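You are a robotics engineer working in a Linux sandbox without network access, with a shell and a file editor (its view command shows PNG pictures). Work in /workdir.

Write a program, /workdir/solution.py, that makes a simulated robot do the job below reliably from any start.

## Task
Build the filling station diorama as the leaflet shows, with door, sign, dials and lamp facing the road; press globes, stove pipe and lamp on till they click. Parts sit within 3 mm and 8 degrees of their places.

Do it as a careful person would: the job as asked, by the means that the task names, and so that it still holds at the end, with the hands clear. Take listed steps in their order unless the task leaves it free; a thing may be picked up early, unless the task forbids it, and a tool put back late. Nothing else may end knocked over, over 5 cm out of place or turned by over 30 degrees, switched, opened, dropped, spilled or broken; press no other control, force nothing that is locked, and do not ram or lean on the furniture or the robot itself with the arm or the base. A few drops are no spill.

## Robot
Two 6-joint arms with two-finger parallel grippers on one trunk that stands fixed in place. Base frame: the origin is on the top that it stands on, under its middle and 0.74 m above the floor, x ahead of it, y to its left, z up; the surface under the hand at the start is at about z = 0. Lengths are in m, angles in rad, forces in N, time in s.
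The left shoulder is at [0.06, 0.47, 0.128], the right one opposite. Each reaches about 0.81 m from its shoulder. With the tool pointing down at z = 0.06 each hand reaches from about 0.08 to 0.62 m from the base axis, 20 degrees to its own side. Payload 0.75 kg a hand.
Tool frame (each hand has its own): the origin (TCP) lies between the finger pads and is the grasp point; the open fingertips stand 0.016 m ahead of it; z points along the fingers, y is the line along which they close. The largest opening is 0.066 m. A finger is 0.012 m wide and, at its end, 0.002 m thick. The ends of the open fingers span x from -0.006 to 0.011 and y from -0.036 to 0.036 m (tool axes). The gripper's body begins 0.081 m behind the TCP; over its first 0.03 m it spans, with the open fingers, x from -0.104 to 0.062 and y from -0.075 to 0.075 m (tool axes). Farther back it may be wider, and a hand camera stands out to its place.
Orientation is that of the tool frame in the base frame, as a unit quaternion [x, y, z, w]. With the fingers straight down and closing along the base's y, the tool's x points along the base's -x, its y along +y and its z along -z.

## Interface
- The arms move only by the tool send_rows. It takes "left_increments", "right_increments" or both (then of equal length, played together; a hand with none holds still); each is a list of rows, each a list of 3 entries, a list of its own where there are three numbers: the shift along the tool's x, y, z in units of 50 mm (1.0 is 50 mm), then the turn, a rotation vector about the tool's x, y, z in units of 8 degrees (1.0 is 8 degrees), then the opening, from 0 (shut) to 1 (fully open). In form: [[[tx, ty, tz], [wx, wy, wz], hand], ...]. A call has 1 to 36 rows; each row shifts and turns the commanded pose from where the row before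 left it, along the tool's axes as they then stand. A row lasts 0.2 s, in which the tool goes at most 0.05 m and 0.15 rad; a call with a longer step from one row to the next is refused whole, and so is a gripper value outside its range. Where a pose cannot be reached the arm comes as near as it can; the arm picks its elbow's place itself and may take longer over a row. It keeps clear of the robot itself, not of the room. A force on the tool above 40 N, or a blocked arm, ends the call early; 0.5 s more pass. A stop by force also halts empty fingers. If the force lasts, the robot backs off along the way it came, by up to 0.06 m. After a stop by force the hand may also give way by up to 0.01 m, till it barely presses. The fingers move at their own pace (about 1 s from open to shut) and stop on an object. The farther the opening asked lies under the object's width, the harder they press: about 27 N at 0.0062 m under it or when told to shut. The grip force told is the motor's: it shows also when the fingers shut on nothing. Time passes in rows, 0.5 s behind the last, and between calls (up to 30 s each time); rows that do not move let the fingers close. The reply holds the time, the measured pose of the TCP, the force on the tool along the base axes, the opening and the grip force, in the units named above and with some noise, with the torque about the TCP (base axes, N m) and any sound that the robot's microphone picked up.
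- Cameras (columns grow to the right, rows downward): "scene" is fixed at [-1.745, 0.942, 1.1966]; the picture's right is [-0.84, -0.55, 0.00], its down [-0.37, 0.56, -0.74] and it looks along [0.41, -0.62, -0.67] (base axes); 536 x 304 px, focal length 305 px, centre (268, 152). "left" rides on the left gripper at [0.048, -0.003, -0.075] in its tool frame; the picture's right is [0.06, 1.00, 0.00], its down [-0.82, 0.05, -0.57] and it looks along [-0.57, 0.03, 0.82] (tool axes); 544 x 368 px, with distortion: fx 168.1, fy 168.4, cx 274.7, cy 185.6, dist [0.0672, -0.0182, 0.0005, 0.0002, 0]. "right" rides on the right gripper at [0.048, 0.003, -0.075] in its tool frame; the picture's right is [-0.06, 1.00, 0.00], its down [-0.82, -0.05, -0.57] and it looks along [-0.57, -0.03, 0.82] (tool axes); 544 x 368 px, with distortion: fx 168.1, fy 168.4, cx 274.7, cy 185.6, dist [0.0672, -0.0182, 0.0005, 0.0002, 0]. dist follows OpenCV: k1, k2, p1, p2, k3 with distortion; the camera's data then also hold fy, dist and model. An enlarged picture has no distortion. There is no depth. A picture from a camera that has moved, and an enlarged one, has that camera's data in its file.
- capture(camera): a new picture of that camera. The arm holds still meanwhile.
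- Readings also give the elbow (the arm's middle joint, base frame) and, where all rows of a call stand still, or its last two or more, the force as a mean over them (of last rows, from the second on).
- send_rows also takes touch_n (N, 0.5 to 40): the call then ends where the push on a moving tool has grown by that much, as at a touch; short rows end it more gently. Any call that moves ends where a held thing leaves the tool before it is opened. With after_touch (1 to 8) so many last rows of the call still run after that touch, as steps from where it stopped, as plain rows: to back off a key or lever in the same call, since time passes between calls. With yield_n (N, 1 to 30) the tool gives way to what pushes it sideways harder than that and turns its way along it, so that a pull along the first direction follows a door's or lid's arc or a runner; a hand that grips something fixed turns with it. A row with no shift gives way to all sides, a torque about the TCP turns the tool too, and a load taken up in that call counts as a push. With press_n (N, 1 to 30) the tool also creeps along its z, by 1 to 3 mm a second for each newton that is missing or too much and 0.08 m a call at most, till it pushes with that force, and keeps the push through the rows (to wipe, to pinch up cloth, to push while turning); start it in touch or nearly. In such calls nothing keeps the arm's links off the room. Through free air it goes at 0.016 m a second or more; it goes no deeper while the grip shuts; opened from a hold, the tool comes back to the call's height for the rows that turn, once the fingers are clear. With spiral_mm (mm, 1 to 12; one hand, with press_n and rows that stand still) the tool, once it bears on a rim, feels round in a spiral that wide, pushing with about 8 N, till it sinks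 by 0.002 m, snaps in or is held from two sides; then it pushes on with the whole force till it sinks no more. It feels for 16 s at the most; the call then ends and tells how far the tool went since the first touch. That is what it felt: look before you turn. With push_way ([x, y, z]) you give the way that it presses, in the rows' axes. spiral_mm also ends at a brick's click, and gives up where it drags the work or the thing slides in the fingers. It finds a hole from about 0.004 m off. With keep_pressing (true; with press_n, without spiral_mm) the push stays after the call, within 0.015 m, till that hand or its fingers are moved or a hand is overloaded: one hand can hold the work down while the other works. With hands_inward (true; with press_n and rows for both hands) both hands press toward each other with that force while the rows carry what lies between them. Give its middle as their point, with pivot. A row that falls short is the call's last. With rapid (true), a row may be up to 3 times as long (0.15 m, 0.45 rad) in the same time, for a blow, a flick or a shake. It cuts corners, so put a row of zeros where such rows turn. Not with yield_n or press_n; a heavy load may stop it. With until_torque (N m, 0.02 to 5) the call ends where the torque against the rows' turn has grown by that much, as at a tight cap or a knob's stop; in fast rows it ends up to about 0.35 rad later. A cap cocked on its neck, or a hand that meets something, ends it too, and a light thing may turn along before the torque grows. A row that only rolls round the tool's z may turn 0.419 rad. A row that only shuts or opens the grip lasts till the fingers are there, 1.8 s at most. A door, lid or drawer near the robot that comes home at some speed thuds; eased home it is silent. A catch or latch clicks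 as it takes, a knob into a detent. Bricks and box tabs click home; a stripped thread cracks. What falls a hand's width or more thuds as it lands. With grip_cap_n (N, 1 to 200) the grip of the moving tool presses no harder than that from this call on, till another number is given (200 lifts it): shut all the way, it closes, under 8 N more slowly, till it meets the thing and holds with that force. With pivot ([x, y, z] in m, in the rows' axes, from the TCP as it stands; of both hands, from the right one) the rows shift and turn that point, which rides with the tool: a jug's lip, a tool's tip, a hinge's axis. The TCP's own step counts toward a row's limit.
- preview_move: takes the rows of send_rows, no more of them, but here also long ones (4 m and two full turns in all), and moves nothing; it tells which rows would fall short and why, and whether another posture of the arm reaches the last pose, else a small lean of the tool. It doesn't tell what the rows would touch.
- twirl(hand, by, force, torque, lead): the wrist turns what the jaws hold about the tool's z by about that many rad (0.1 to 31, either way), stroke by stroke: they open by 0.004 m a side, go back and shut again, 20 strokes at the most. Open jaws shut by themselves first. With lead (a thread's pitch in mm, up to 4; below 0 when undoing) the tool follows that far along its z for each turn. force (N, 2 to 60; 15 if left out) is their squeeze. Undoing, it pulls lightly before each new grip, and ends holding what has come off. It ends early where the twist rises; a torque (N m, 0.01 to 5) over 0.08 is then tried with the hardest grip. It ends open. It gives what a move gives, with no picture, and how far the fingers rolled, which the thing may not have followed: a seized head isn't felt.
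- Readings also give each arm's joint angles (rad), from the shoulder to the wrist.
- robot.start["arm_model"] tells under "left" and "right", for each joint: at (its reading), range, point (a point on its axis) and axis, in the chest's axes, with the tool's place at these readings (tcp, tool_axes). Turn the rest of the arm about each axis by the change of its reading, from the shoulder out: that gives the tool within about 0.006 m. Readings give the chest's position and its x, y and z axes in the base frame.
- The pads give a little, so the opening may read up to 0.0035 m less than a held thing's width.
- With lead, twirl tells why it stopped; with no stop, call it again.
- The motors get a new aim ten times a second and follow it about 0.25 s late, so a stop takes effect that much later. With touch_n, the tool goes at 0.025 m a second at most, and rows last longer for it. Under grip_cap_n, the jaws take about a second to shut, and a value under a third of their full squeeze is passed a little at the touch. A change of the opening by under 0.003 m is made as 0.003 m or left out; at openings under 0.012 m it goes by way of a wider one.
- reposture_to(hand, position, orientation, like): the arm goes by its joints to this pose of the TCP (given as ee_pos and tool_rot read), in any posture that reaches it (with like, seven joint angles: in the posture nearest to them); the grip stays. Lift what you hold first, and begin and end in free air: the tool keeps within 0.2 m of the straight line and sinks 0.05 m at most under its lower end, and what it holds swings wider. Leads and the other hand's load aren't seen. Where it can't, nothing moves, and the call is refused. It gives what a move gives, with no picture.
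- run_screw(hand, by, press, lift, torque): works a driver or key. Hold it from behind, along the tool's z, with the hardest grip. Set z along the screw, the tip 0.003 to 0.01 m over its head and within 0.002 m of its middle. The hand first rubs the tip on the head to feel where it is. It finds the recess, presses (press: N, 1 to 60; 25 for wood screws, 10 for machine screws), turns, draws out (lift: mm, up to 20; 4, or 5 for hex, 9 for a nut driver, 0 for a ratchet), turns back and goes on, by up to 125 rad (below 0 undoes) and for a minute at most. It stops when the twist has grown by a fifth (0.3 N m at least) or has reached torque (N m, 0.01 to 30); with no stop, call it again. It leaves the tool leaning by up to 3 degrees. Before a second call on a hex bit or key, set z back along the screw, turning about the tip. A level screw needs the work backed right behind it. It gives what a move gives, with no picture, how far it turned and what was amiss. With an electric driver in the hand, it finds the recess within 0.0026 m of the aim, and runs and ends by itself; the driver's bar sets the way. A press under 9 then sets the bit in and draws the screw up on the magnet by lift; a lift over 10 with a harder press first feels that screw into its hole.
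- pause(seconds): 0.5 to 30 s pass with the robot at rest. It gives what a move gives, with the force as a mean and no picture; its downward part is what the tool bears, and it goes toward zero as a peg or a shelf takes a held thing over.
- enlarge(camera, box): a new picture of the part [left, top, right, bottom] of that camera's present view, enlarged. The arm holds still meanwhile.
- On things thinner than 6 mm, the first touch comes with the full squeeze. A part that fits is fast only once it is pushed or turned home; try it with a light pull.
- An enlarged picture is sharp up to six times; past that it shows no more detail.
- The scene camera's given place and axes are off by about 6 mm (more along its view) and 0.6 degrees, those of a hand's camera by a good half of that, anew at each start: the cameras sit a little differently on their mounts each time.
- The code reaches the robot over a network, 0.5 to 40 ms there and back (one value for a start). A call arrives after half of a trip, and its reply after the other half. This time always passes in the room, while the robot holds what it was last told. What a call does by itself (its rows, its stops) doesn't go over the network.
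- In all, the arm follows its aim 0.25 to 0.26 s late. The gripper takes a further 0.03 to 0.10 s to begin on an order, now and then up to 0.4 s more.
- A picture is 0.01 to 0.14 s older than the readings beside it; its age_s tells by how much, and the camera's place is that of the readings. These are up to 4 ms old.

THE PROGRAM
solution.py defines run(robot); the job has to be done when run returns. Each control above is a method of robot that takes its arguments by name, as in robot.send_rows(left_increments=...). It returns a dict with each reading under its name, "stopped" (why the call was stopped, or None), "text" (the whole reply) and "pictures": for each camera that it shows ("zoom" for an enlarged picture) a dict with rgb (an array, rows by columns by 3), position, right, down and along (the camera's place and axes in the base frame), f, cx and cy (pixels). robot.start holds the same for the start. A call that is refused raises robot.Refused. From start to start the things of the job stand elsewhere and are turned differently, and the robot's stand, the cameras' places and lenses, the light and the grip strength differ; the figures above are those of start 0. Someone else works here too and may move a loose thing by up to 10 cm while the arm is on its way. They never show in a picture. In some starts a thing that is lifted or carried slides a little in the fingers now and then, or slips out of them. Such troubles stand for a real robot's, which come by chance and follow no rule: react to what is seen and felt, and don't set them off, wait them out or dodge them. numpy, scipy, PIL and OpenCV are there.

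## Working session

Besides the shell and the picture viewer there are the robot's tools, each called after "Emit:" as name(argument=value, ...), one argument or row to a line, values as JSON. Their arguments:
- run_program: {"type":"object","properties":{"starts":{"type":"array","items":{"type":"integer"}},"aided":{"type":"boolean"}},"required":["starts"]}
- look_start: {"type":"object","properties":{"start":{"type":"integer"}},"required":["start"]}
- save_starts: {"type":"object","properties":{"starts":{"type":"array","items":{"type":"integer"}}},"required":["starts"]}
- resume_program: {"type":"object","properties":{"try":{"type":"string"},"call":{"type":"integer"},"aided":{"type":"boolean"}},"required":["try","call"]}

Start 0 reads:
time: 0.0
left_ee_pos: [0.2851, 0.0444, 0.2636]
left_tool_rot: [0.003, 1.0, 0.008, -0.003]
left_wrist_force: [-0.6, 1.7, 0.3]
left_torque: [-0.03, 0.03, -0.01]
left_finger_gap: 0.066
left_grasp_force: 0.1
left_joint angles: [1.084, 0.538, 0.0, 0.663, 0.0, 1.957, 1.079]
left_elbow: [0.1561, 0.289, 0.3552]
right_ee_pos: [0.3605, -0.2096, 0.2255]
right_tool_rot: [-0.002, 1.0, -0.004, -0.004]
right_wrist_force: [0.3, 0.7, 0.9]
right_torque: [0.0, -0.02, 0.0]
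right_finger_gap: 0.066
right_grasp_force: 0.1
right_joint angles: [0.714, 0.138, 0.0, 1.403, 0.0, 1.613, 0.709]
right_elbow: [0.1361, -0.4038, 0.417]
chest position: [0.0, -0.0001, 0.128]
chest axes: [[1.0, 0.0, 0.0], [0.0, 1.0, 0.0], [0.0, 0.0, 1.0]]
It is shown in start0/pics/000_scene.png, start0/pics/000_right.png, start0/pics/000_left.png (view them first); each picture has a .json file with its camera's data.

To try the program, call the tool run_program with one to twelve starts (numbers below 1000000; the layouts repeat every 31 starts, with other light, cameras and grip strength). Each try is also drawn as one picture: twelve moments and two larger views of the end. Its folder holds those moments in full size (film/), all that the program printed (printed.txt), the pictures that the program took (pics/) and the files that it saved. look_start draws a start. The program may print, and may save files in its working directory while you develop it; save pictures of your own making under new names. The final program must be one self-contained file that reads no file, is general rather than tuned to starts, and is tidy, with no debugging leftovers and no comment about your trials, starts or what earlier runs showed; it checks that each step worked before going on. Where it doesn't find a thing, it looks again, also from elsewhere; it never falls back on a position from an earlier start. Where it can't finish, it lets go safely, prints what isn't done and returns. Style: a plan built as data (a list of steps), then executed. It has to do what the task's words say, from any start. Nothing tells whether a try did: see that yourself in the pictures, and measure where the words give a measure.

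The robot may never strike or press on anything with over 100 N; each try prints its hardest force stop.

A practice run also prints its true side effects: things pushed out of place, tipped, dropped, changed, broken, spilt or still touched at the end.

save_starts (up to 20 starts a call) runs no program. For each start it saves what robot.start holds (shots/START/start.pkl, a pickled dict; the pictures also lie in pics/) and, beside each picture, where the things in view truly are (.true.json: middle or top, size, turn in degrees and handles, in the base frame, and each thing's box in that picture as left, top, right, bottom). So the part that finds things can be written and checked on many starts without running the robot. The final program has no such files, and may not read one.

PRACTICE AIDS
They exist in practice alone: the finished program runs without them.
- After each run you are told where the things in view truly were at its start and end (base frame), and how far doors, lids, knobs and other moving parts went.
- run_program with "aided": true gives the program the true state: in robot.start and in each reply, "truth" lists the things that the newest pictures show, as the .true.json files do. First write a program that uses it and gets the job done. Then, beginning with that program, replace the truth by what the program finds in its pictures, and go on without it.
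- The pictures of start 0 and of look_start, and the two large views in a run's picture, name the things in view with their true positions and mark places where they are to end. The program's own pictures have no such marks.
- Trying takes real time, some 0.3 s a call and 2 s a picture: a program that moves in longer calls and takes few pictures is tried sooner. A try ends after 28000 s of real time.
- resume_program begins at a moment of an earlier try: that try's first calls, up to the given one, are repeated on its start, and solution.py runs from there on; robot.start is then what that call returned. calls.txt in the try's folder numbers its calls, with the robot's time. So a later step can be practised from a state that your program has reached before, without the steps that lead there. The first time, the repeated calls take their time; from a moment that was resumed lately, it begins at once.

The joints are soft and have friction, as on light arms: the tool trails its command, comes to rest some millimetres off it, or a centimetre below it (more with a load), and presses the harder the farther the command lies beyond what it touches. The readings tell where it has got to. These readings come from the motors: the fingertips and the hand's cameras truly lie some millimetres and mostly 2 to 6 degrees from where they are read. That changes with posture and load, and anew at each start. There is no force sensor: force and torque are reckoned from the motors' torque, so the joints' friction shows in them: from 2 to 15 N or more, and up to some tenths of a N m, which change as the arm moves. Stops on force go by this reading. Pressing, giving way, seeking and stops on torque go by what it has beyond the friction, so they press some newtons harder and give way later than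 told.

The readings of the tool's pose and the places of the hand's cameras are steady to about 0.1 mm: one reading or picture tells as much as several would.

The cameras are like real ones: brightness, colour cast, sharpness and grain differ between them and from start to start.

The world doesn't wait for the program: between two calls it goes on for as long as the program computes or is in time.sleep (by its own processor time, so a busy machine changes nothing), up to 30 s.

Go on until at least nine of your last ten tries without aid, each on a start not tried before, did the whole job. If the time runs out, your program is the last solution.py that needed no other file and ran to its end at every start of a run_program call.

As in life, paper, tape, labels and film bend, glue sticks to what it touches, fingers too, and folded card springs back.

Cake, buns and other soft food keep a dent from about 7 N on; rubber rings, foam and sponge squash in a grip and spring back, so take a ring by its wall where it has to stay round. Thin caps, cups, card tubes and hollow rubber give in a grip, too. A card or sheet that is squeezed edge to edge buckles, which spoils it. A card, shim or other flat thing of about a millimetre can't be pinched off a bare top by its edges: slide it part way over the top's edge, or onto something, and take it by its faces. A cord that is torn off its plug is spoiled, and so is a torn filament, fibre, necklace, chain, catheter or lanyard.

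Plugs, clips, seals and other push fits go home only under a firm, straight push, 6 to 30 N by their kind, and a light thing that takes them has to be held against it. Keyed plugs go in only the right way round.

```bash
cd /workdir; ls -laR . | head -50; nproc; free -g; python3 -c "import numpy, scipy, cv2, PIL; print(numpy.__version__, scipy.__version__, cv2.__version__, PIL.__version__)"; python3 --version; for f in start0/pics/*.json; do echo $f; cat $f; echo; done
```

```text
.:
total 16
drwxr-xr-x  4 agent agent 4096 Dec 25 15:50 .
drwxr-xr-x 22 root  root  4096 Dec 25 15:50 ..
drwxr-xr-x  2 agent agent 4096 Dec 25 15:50 pics
drwxr-xr-x  3 agent agent 4096 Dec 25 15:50 start0

./pics:
total 8
drwxr-xr-x 2 agent agent 4096 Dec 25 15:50 .
drwxr-xr-x 4 agent agent 4096 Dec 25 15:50 ..

./start0:
total 12
drwxr-xr-x 3 agent agent 4096 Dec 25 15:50 .
drwxr-xr-x 4 agent agent 4096 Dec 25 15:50 ..
drwxr-xr-x 2 agent agent 4096 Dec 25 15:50 pics

./start0/pics:
total 764
drwxr-xr-x 2 agent agent   4096 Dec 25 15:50 .
drwxr-xr-x 3 agent agent   4096 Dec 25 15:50 ..
-rw-r--r-- 1 agent agent    273 Jan  1  1970 000_left.json
-rw-r--r-- 1 agent agent 250908 Jan  1  1970 000_left.png
-rw-r--r-- 1 agent agent    279 Jan  1  1970 000_right.json
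-rw-r--r-- 1 agent agent 288662 Jan  1  1970 000_right.png
-rw-r--r-- 1 agent agent    197 Jan  1  1970 000_scene.json
-rw-r--r-- 1 agent agent 214260 Jan  1  1970 000_scene.png
2
               total        used        free      shared  buff/cache   available
Mem:               3           0           3           0           0           3
Swap:              0           0           0
2.3.5 1.16.1 4.12.0 12.3.0
Python 3.13.15
start0/pics/000_left.json
{"position": [0.2378, 0.0412, 0.3382], "right": [-0.0556, 0.9984, 0.0154], "down": [0.8209, 0.037, 0.57], "along": [0.5684, 0.0443, -0.8215], "f": 168.1, "cx": 274.7, "cy": 185.6, "fy": 168.4, "dist": [0.0672, -0.0182, 0.0005, 0.0002, 0], "model": "radial", "age_s": 0.023}
start0/pics/000_right.json
{"position": [0.3135, -0.2067, 0.3011], "right": [0.0553, 0.9984, -0.0105], "down": [0.8222, -0.0396, 0.5677], "along": [0.5664, -0.0401, -0.8231], "f": 168.1, "cx": 274.7, "cy": 185.6, "fy": 168.4, "dist": [0.0672, -0.0182, 0.0005, 0.0002, 0], "model": "radial", "age_s": 0.044}
start0/pics/000_scene.json
{"position": [-1.745, 0.942, 1.1966], "right": [-0.8375, -0.5464, 0.0], "down": [-0.3652, 0.5598, -0.7438], "along": [0.4064, -0.623, -0.6684], "f": 305.3, "cx": 268.0, "cy": 152.0, "age_s": 0.037}
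```

View /workdir/start0/pics/000_scene.png

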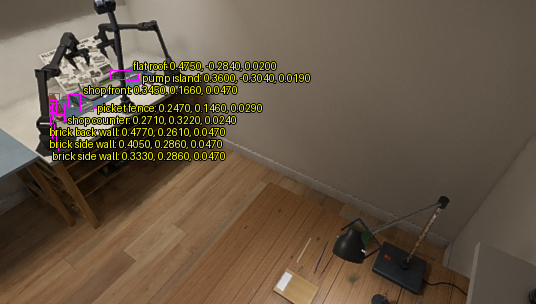

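View /workdir/start0/pics/000_right.png

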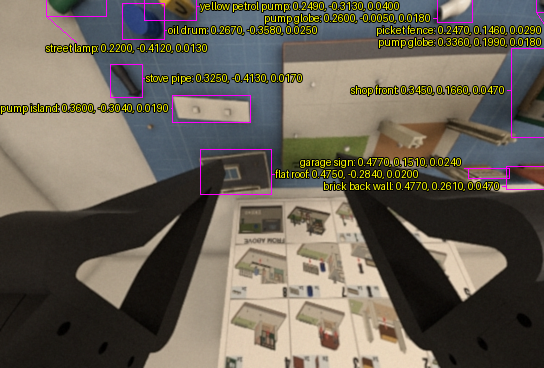

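View /workdir/start0/pics/000_left.png

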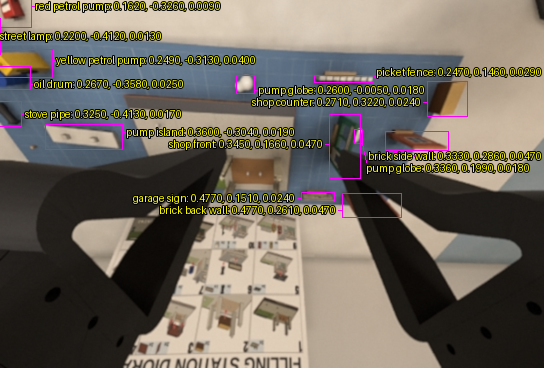

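Emit:
save_starts(
  starts=[0,1,2,3,4,5,6,7,8,9,10,11,12,13,14,15,16,17,18,19],
)

```text
shots/0: start.pkl, pics/000_scene.true.json, pics/000_right.true.json, pics/000_left.true.json
shots/1: start.pkl, pics/000_scene.true.json, pics/000_right.true.json, pics/000_left.true.json
shots/2: start.pkl, pics/000_scene.true.json, pics/000_right.true.json, pics/000_left.true.json
shots/3: start.pkl, pics/000_scene.true.json, pics/000_right.true.json, pics/000_left.true.json
shots/4: start.pkl, pics/000_scene.true.json, pics/000_right.true.json, pics/000_left.true.json
shots/5: start.pkl, pics/000_scene.true.json, pics/000_right.true.json, pics/000_left.true.json
shots/6: start.pkl, pics/000_scene.true.json, pics/000_right.true.json, pics/000_left.true.json
shots/7: start.pkl, pics/000_scene.true.json, pics/000_right.true.json, pics/000_left.true.json
shots/8: start.pkl, pics/000_scene.true.json, pics/000_right.true.json, pics/000_left.true.json
shots/9: start.pkl, pics/000_scene.true.json, pics/000_right.true.json, pics/000_left.true.json
shots/10: start.pkl, pics/000_scene.true.json, pics/000_right.true.json, pics/000_left.true.json
shots/11: start.pkl, pics/000_scene.true.json, pics/000_right.true.json, pics/000_left.true.json
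shots/12: start.pkl, pics/000_scene.true.json, pics/000_right.true.json, pics/000_left.true.json
shots/13: start.pkl, pics/000_scene.true.json, pics/000_right.true.json, pics/000_left.true.json
shots/14: start.pkl, pics/000_scene.true.json, pics/000_right.true.json, pics/000_left.true.json
shots/15: start.pkl, pics/000_scene.true.json, pics/000_right.true.json, pics/000_left.true.json
shots/16: start.pkl, pics/000_scene.true.json, pics/000_right.true.json, pics/000_left.true.json
shots/17: start.pkl, pics/000_scene.true.json, pics/000_right.true.json, pics/000_left.true.json
shots/18: start.pkl, pics/000_scene.true.json, pics/000_right.true.json, pics/000_left.true.json
shots/19: start.pkl, pics/000_scene.true.json, pics/000_right.true.json, pics/000_left.true.json
```

Emit:
look_start(
  start=1,
)

```text
time: 0.0
left_ee_pos: [0.3387, 0.0966, 0.2248]
left_tool_rot: [0.003, 1.0, 0.006, -0.005]
left_wrist_force: [0.2, -0.3, 0.7]
left_torque: [0.07, 0.01, -0.02]
left_finger_gap: 0.066
left_grasp_force: 0.1
left_joint angles: [0.929, 0.401, 0.0, 1.023, 0.002, 1.731, 0.923]
left_elbow: [0.163, 0.332, 0.381]
right_ee_pos: [0.3662, -0.1994, 0.2254]
right_tool_rot: [-0.003, 1.0, -0.006, -0.005]
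right_wrist_force: [0.0, 0.1, -1.3]
right_torque: [0.0, 0.01, 0.02]
right_finger_gap: 0.066
right_grasp_force: 0.0
right_joint angles: [0.724, 0.18, 0.0, 1.349, -0.002, 1.628, 0.719]
right_elbow: [0.1439, -0.396, 0.4127]
chest position: [-0.0, 0.0, 0.1281]
chest axes: [[1.0, 0.0, 0.0], [0.0, 1.0, 0.0], [0.0, 0.0, 1.0]]
pictures: runs/002_start1/pics/000_scene.png, runs/002_start1/pics/000_right.png, runs/002_start1/pics/000_left.png
```

```bash
cd /workdir; ls -R shots/0 runs; cat shots/0/pics/*.true.json; python3 -c "
import pickle
s=pickle.load(open('shots/0/start.pkl','rb'))
for k,v in s.items():
    if k!='pictures': print(k, v)
for k,v in s['pictures'].items(): print(k, {a:(b.shape if a=='rgb' else b) for a,b in v.items()})
"
```

```text
runs:
002_start1

runs/002_start1:
pics

runs/002_start1/pics:
000_left.json
000_left.png
000_right.json
000_right.png
000_scene.json
000_scene.png

shots/0:
pics
start.pkl

shots/0/pics:
000_left.json
000_left.png
000_left.true.json
000_right.json
000_right.png
000_right.true.json
000_scene.json
000_scene.png
000_scene.true.json
{"time_s": 0.0, "things": [{"name": "shop counter", "centre": [0.271, 0.322, 0.024], "size": [0.046, 0.02, 0.03], "yaw": -171.0, "tilt": 0, "foot_top_z": [0.009, 0.039], "box": [427, 81, 467, 116]}, {"name": "brick back wall", "centre": [0.477, 0.261, 0.047], "size": [0.089, 0.005, 0.076], "yaw": -90.0, "tilt": 0, "foot_top_z": [0.009, 0.085], "box": [342, 193, 401, 217]}, {"name": "brick side wall", "centre": [0.405, 0.286, 0.047], "size": [0.051, 0.005, 0.076], "yaw": -90.0, "tilt": 0, "foot_top_z": [0.009, 0.085]}, {"name": "brick side wall", "centre": [0.333, 0.286, 0.047], "size": [0.051, 0.005, 0.076], "yaw": -90.0, "tilt": 0, "foot_top_z": [0.009, 0.085], "box": [385, 131, 448, 150]}, {"name": "shop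 front", "centre": [0.345, 0.166, 0.047], "size": [0.089, 0.005, 0.076], "yaw": 0.0, "tilt": 0, "foot_top_z": [0.009, 0.085], "box": [329, 114, 360, 178]}, {"name": "flat roof", "centre": [0.475, -0.284, 0.02], "size": [0.12, 0.082, 0.022], "yaw": 96.0, "tilt": 0, "foot_top_z": [0.009, 0.031]}, {"name": "garage sign", "centre": [0.477, 0.151, 0.024], "size": [0.072, 0.005, 0.03], "yaw": -90.0, "tilt": 0, "foot_top_z": [0.009, 0.039], "box": [301, 192, 334, 201]}, {"name": "pump island", "centre": [0.36, -0.304, 0.019], "size": [0.11, 0.03, 0.02], "yaw": 86.0, "tilt": 0, "foot_top_z": [0.009, 0.029], "box": [45, 124, 122, 149]}, {"name": "red petrol pump", "centre": [0.162, -0.326, 0.009], "size": [0.022, 0.017, 0.061], "yaw": 96.0, "tilt": 90, "foot_top_z": [0.0, 0.017], "box": [-12, -18, 31, 27]}, {"name": "yellow petrol pump", "centre": [0.249, -0.313, 0.04], "size": [0.022, 0.017, 0.061], "yaw": 29.0, "tilt": 0, "foot_top_z": [0.009, 0.07], "box": [-10, 49, 52, 77]}, {"name": "oil drum", "centre": [0.267, -0.358, 0.025], "size": [0.023, 0.023, 0.032], "yaw": -119.0, "tilt": 0, "foot_top_z": [0.009, 0.041], "box": [-12, 66, 30, 89]}, {"name": "picket fence", "centre": [0.247, 0.146, 0.029], "size": [0.076, 0.005, 0.04], "yaw": -90.0, "tilt": 0, "foot_top_z": [0.009, 0.049], "box": [314, 75, 373, 82]}, {"name": "stove pipe", "centre": [0.325, -0.413, 0.017], "size": [0.017, 0.017, 0.037], "yaw": 108.0, "tilt": 89, "foot_top_z": [0.008, 0.026], "box": [-9, 101, 21, 126]}, {"name": "pump globe", "centre": [0.336, 0.199, 0.018], "size": [0.02, 0.02, 0.027], "yaw": 69.0, "tilt": 80, "foot_top_z": [0.006, 0.031], "box": [354, 129, 362, 143]}, {"name": "pump globe", "centre": [0.26, -0.005, 0.018], "size": [0.02, 0.02, 0.027], "yaw": -153.0, "tilt": 80, "foot_top_z": [0.006,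 0.031], "box": [236, 75, 254, 93]}, {"name": "street lamp", "centre": [0.22, -0.412, 0.013], "size": [0.018, 0.037, 0.106], "yaw": -174.0, "tilt": 93, "foot_top_z": [-0.002, 0.028], "box": [-20, 18, 0, 54]}]}{"time_s": 0.0, "things": [{"name": "shop counter", "centre": [0.271, 0.322, 0.024], "size": [0.046, 0.02, 0.03], "yaw": -171.0, "tilt": 0, "foot_top_z": [0.009, 0.039]}, {"name": "brick back wall", "centre": [0.477, 0.261, 0.047], "size": [0.089, 0.005, 0.076], "yaw": -90.0, "tilt": 0, "foot_top_z": [0.009, 0.085], "box": [506, 166, 580, 189]}, {"name": "brick side wall", "centre": [0.405, 0.286, 0.047], "size": [0.051, 0.005, 0.076], "yaw": -90.0, "tilt": 0, "foot_top_z": [0.009, 0.085]}, {"name": "brick side wall", "centre": [0.333, 0.286, 0.047], "size": [0.051, 0.005, 0.076], "yaw": -90.0, "tilt": 0, "foot_top_z": [0.009, 0.085]}, {"name": "shop front", "centre": [0.345, 0.166, 0.047], "size": [0.089, 0.005, 0.076], "yaw": 0.0, "tilt": 0, "foot_top_z": [0.009, 0.085], "box": [511, 48, 579, 137]}, {"name": "flat roof", "centre": [0.475, -0.284, 0.02], "size": [0.12, 0.082, 0.022], "yaw": 96.0, "tilt": 0, "foot_top_z": [0.009, 0.031], "box": [200, 149, 271, 194]}, {"name": "garage sign", "centre": [0.477, 0.151, 0.024], "size": [0.072, 0.005, 0.03], "yaw": -90.0, "tilt": 0, "foot_top_z": [0.009, 0.039], "box": [468, 168, 509, 178]}, {"name": "pump island", "centre": [0.36, -0.304, 0.019], "size": [0.11, 0.03, 0.02], "yaw": 86.0, "tilt": 0, "foot_top_z": [0.009, 0.029], "box": [172, 95, 250, 122]}, {"name": "red petrol pump", "centre": [0.162, -0.326, 0.009], "size": [0.022, 0.017, 0.061], "yaw": 96.0, "tilt": 90, "foot_top_z": [0.0, 0.017]}, {"name": "yellow petrol pump", "centre": [0.249, -0.313, 0.04], "size": [0.022, 0.017, 0.061], "yaw": 29.0, "tilt": 0, "foot_top_z":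 [0.009, 0.07], "box": [144, -28, 196, 20]}, {"name": "oil drum", "centre": [0.267, -0.358, 0.025], "size": [0.023, 0.023, 0.032], "yaw": -119.0, "tilt": 0, "foot_top_z": [0.009, 0.041], "box": [122, 3, 164, 39]}, {"name": "picket fence", "centre": [0.247, 0.146, 0.029], "size": [0.076, 0.005, 0.04], "yaw": -90.0, "tilt": 0, "foot_top_z": [0.009, 0.049], "box": [536, -7, 557, 12]}, {"name": "stove pipe", "centre": [0.325, -0.413, 0.017], "size": [0.017, 0.017, 0.037], "yaw": 108.0, "tilt": 89, "foot_top_z": [0.008, 0.026], "box": [110, 64, 142, 97]}, {"name": "pump globe", "centre": [0.336, 0.199, 0.018], "size": [0.02, 0.02, 0.027], "yaw": 69.0, "tilt": 80, "foot_top_z": [0.006, 0.031], "box": [553, 70, 576, 95]}, {"name": "pump globe", "centre": [0.26, -0.005, 0.018], "size": [0.02, 0.02, 0.027], "yaw": -153.0, "tilt": 80, "foot_top_z": [0.006, 0.031], "box": [437, -10, 472, 22]}, {"name": "street lamp", "centre": [0.22, -0.412, 0.013], "size": [0.018, 0.037, 0.106], "yaw": -174.0, "tilt": 93, "foot_top_z": [-0.002, 0.028], "box": [46, -27, 106, 16]}]}{"time_s": 0.0, "things": [{"name": "shop counter", "centre": [0.271, 0.322, 0.024], "size": [0.046, 0.02, 0.03], "yaw": -171.0, "tilt": 0, "foot_top_z": [0.009, 0.039], "box": [55, 114, 64, 121]}, {"name": "brick back wall", "centre": [0.477, 0.261, 0.047], "size": [0.089, 0.005, 0.076], "yaw": -90.0, "tilt": 0, "foot_top_z": [0.009, 0.085], "box": [49, 93, 59, 103]}, {"name": "brick side wall", "centre": [0.405, 0.286, 0.047], "size": [0.051, 0.005, 0.076], "yaw": -90.0, "tilt": 0, "foot_top_z": [0.009, 0.085], "box": [49, 100, 56, 112]}, {"name": "brick side wall", "centre": [0.333, 0.286, 0.047], "size": [0.051, 0.005, 0.076], "yaw": -90.0, "tilt": 0, "foot_top_z": [0.009, 0.085], "box": [52, 103, 64, 115]}, {"name":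 "shop front", "centre": [0.345, 0.166, 0.047], "size": [0.089, 0.005, 0.076], "yaw": 0.0, "tilt": 0, "foot_top_z": [0.009, 0.085], "box": [68, 94, 80, 107]}, {"name": "flat roof", "centre": [0.475, -0.284, 0.02], "size": [0.12, 0.082, 0.022], "yaw": 96.0, "tilt": 0, "foot_top_z": [0.009, 0.031], "box": [110, 70, 129, 79]}, {"name": "garage sign", "centre": [0.477, 0.151, 0.024], "size": [0.072, 0.005, 0.03], "yaw": -90.0, "tilt": 0, "foot_top_z": [0.009, 0.039]}, {"name": "pump island", "centre": [0.36, -0.304, 0.019], "size": [0.11, 0.03, 0.02], "yaw": 86.0, "tilt": 0, "foot_top_z": [0.009, 0.029], "box": [125, 73, 138, 80]}, {"name": "red petrol pump", "centre": [0.162, -0.326, 0.009], "size": [0.022, 0.017, 0.061], "yaw": 96.0, "tilt": 90, "foot_top_z": [0.0, 0.017]}, {"name": "yellow petrol pump", "centre": [0.249, -0.313, 0.04], "size": [0.022, 0.017, 0.061], "yaw": 29.0, "tilt": 0, "foot_top_z": [0.009, 0.07]}, {"name": "oil drum", "centre": [0.267, -0.358, 0.025], "size": [0.023, 0.023, 0.032], "yaw": -119.0, "tilt": 0, "foot_top_z": [0.009, 0.041]}, {"name": "picket fence", "centre": [0.247, 0.146, 0.029], "size": [0.076, 0.005, 0.04], "yaw": -90.0, "tilt": 0, "foot_top_z": [0.009, 0.049], "box": [80, 101, 93, 111]}, {"name": "stove pipe", "centre": [0.325, -0.413, 0.017], "size": [0.017, 0.017, 0.037], "yaw": 108.0, "tilt": 89, "foot_top_z": [0.008, 0.026]}, {"name": "pump globe", "centre": [0.336, 0.199, 0.018], "size": [0.02, 0.02, 0.027], "yaw": 69.0, "tilt": 80, "foot_top_z": [0.006, 0.031]}, {"name": "pump globe", "centre": [0.26, -0.005, 0.018], "size": [0.02, 0.02, 0.027], "yaw": -153.0, "tilt": 80, "foot_top_z": [0.006, 0.031]}, {"name": "street lamp", "centre": [0.22, -0.412, 0.013], "size": [0.018, 0.037, 0.106], "yaw": -174.0, "tilt": 93, "foot_top_z":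 [-0.002, 0.028]}]}stopped None
text time: 0.0
left_ee_pos: [0.2851, 0.0444, 0.2636]
left_tool_rot: [0.003, 1.0, 0.008, -0.003]
left_wrist_force: [-0.6, 1.7, 0.3]
left_torque: [-0.03, 0.03, -0.01]
left_finger_gap: 0.066
left_grasp_force: 0.1
left_joint angles: [1.084, 0.538, 0.0, 0.663, 0.0, 1.957, 1.079]
left_elbow: [0.1561, 0.289, 0.3552]
right_ee_pos: [0.3605, -0.2096, 0.2255]
right_tool_rot: [-0.002, 1.0, -0.004, -0.004]
right_wrist_force: [0.3, 0.7, 0.9]
right_torque: [0.0, -0.02, 0.0]
right_finger_gap: 0.066
right_grasp_force: 0.1
right_joint angles: [0.714, 0.138, 0.0, 1.403, 0.0, 1.613, 0.709]
right_elbow: [0.1361, -0.4038, 0.417]
chest position: [0.0, -0.0001, 0.128]
chest axes: [[1.0, 0.0, 0.0], [0.0, 1.0, 0.0], [0.0, 0.0, 1.0]]
time 0.0
left_ee_pos [0.2851, 0.0444, 0.2636]
left_tool_rot [0.003, 1.0, 0.008, -0.003]
left_wrist_force [-0.6, 1.7, 0.3]
left_torque [-0.03, 0.03, -0.01]
left_finger_gap 0.066
left_grasp_force 0.1
left_joint angles [1.084, 0.538, 0.0, 0.663, 0.0, 1.957, 1.079]
left_elbow [0.1561, 0.289, 0.3552]
right_ee_pos [0.3605, -0.2096, 0.2255]
right_tool_rot [-0.002, 1.0, -0.004, -0.004]
right_wrist_force [0.3, 0.7, 0.9]
right_torque [0.0, -0.02, 0.0]
right_finger_gap 0.066
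right_grasp_force 0.1
right_joint angles [0.714, 0.138, 0.0, 1.403, 0.0, 1.613, 0.709]
right_elbow [0.1361, -0.4038, 0.417]
chest position [0.0, -0.0001, 0.128]
chest axes [[1.0, 0.0, 0.0], [0.0, 1.0, 0.0], [0.0, 0.0, 1.0]]
arm_model {'left': {'at': [1.08455, 0.53826, 0.0, 0.66392, -0.00052, 1.95704, 1.07879], 'range': [[-3.05433, 3.05433], [-1.81514, 1.22173], [0.0, 0.0], [0.03491, 3.10669], [-3.05433, 3.05433], [-1.8326, 2.19911], [-3.05433, 3.05433]], 'point': [[0.06, 0.47, -0.048], [0.06, 0.47, 0.0], [0.06, 0.47, 0.0], [0.1557, 0.2888, 0.2271], [0.2429, 0.1239, 0.2992], [0.2865, 0.0414, 0.3352], [0.2857, 0.0431, 0.2305]], 'axis': [[0.0, 0.0, -1.0], [0.8841, 0.4673, 0.0], [0.0, 0.0, 0.0], [0.8841, 0.4673, 0.0], [-0.4359, 0.8247, -0.3604], [0.884, 0.4674, 0.0004], [0.0079, -0.0157, 0.9998]], 'slides': [False, False, False, False, False, False, False], 'tcp': [0.285, 0.0446, 0.1355], 'tool_axes': [[-1.0, 0.0047, 0.0071], [0.0049, 0.9999, 0.0157], [-0.0071, 0.0157, -0.9999]]}, 'right': {'at': [0.71401, 0.13858, 0.0, 1.40394, -0.00052, 1.61268, 0.70948], 'range': [[-3.05433, 3.05433], [-1.81514, 1.22173], [0.0, 0.0], [0.03491, 3.10669], [-3.05433, 3.05433], [-1.8326, 2.19911], [-3.05433, 3.05433]], 'point': [[0.06, -0.47, -0.048], [0.06, -0.47, 0.0], [0.06, -0.47, 0.0], [0.1359, -0.4042, 0.2889], [0.287, -0.2733, 0.2946], [0.3625, -0.2078, 0.2974], [0.3615, -0.2088, 0.1927]], 'axis': [[0.0, 0.0, 1.0], [-0.6549, 0.7557, 0.0], [0.0, 0.0, 0.0], [-0.6549, 0.7557, 0.0], [0.7554, 0.6547, 0.0283], [-0.6549, 0.7557, -0.0005], [-0.01, -0.0093, -0.9999]], 'slides': [False, False, False, False, False, False, False], 'tcp': [0.3606, -0.2097, 0.0977], 'tool_axes': [[-1.0, -0.0038, 0.0092], [-0.0039, 1.0, -0.0092], [-0.0092, -0.0093, -0.9999]]}}
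scene {'position': array([-1.745 ,  0.942 ,  1.1966]), 'right': array([-0.8375, -0.5464,  0.    ]), 'down': array([-0.3652,  0.5598, -0.7438]), 'along': array([ 0.4064, -0.623 , -0.6684]), 'f': 305.3, 'cx': 268.0, 'cy': 152.0, 'age_s': 0.037, 'rgb': (304, 536, 3)}
right {'position': array([ 0.3135, -0.2067,  0.3011]), 'right': array([ 0.0553,  0.9984, -0.0105]), 'down': array([ 0.8222, -0.0396,  0.5677]), 'along': array([ 0.5664, -0.0401, -0.8231]), 'f': 168.1, 'cx': 274.7, 'cy': 185.6, 'fy': 168.4, 'dist': array([ 0.0672, -0.0182,  0.0005,  0.0002,  0.    ]), 'model': 'radial', 'age_s': 0.044, 'rgb': (368, 544, 3)}
left {'position': array([0.2378, 0.0412, 0.3382]), 'right': array([-0.0556,  0.9984,  0.0154]), 'down': array([0.8209, 0.037 , 0.57  ]), 'along': array([ 0.5684,  0.0443, -0.8215]), 'f': 168.1, 'cx': 274.7, 'cy': 185.6, 'fy': 168.4, 'dist': array([ 0.0672, -0.0182,  0.0005,  0.0002,  0.    ]), 'model': 'radial', 'age_s': 0.023, 'rgb': (368, 544, 3)}
```

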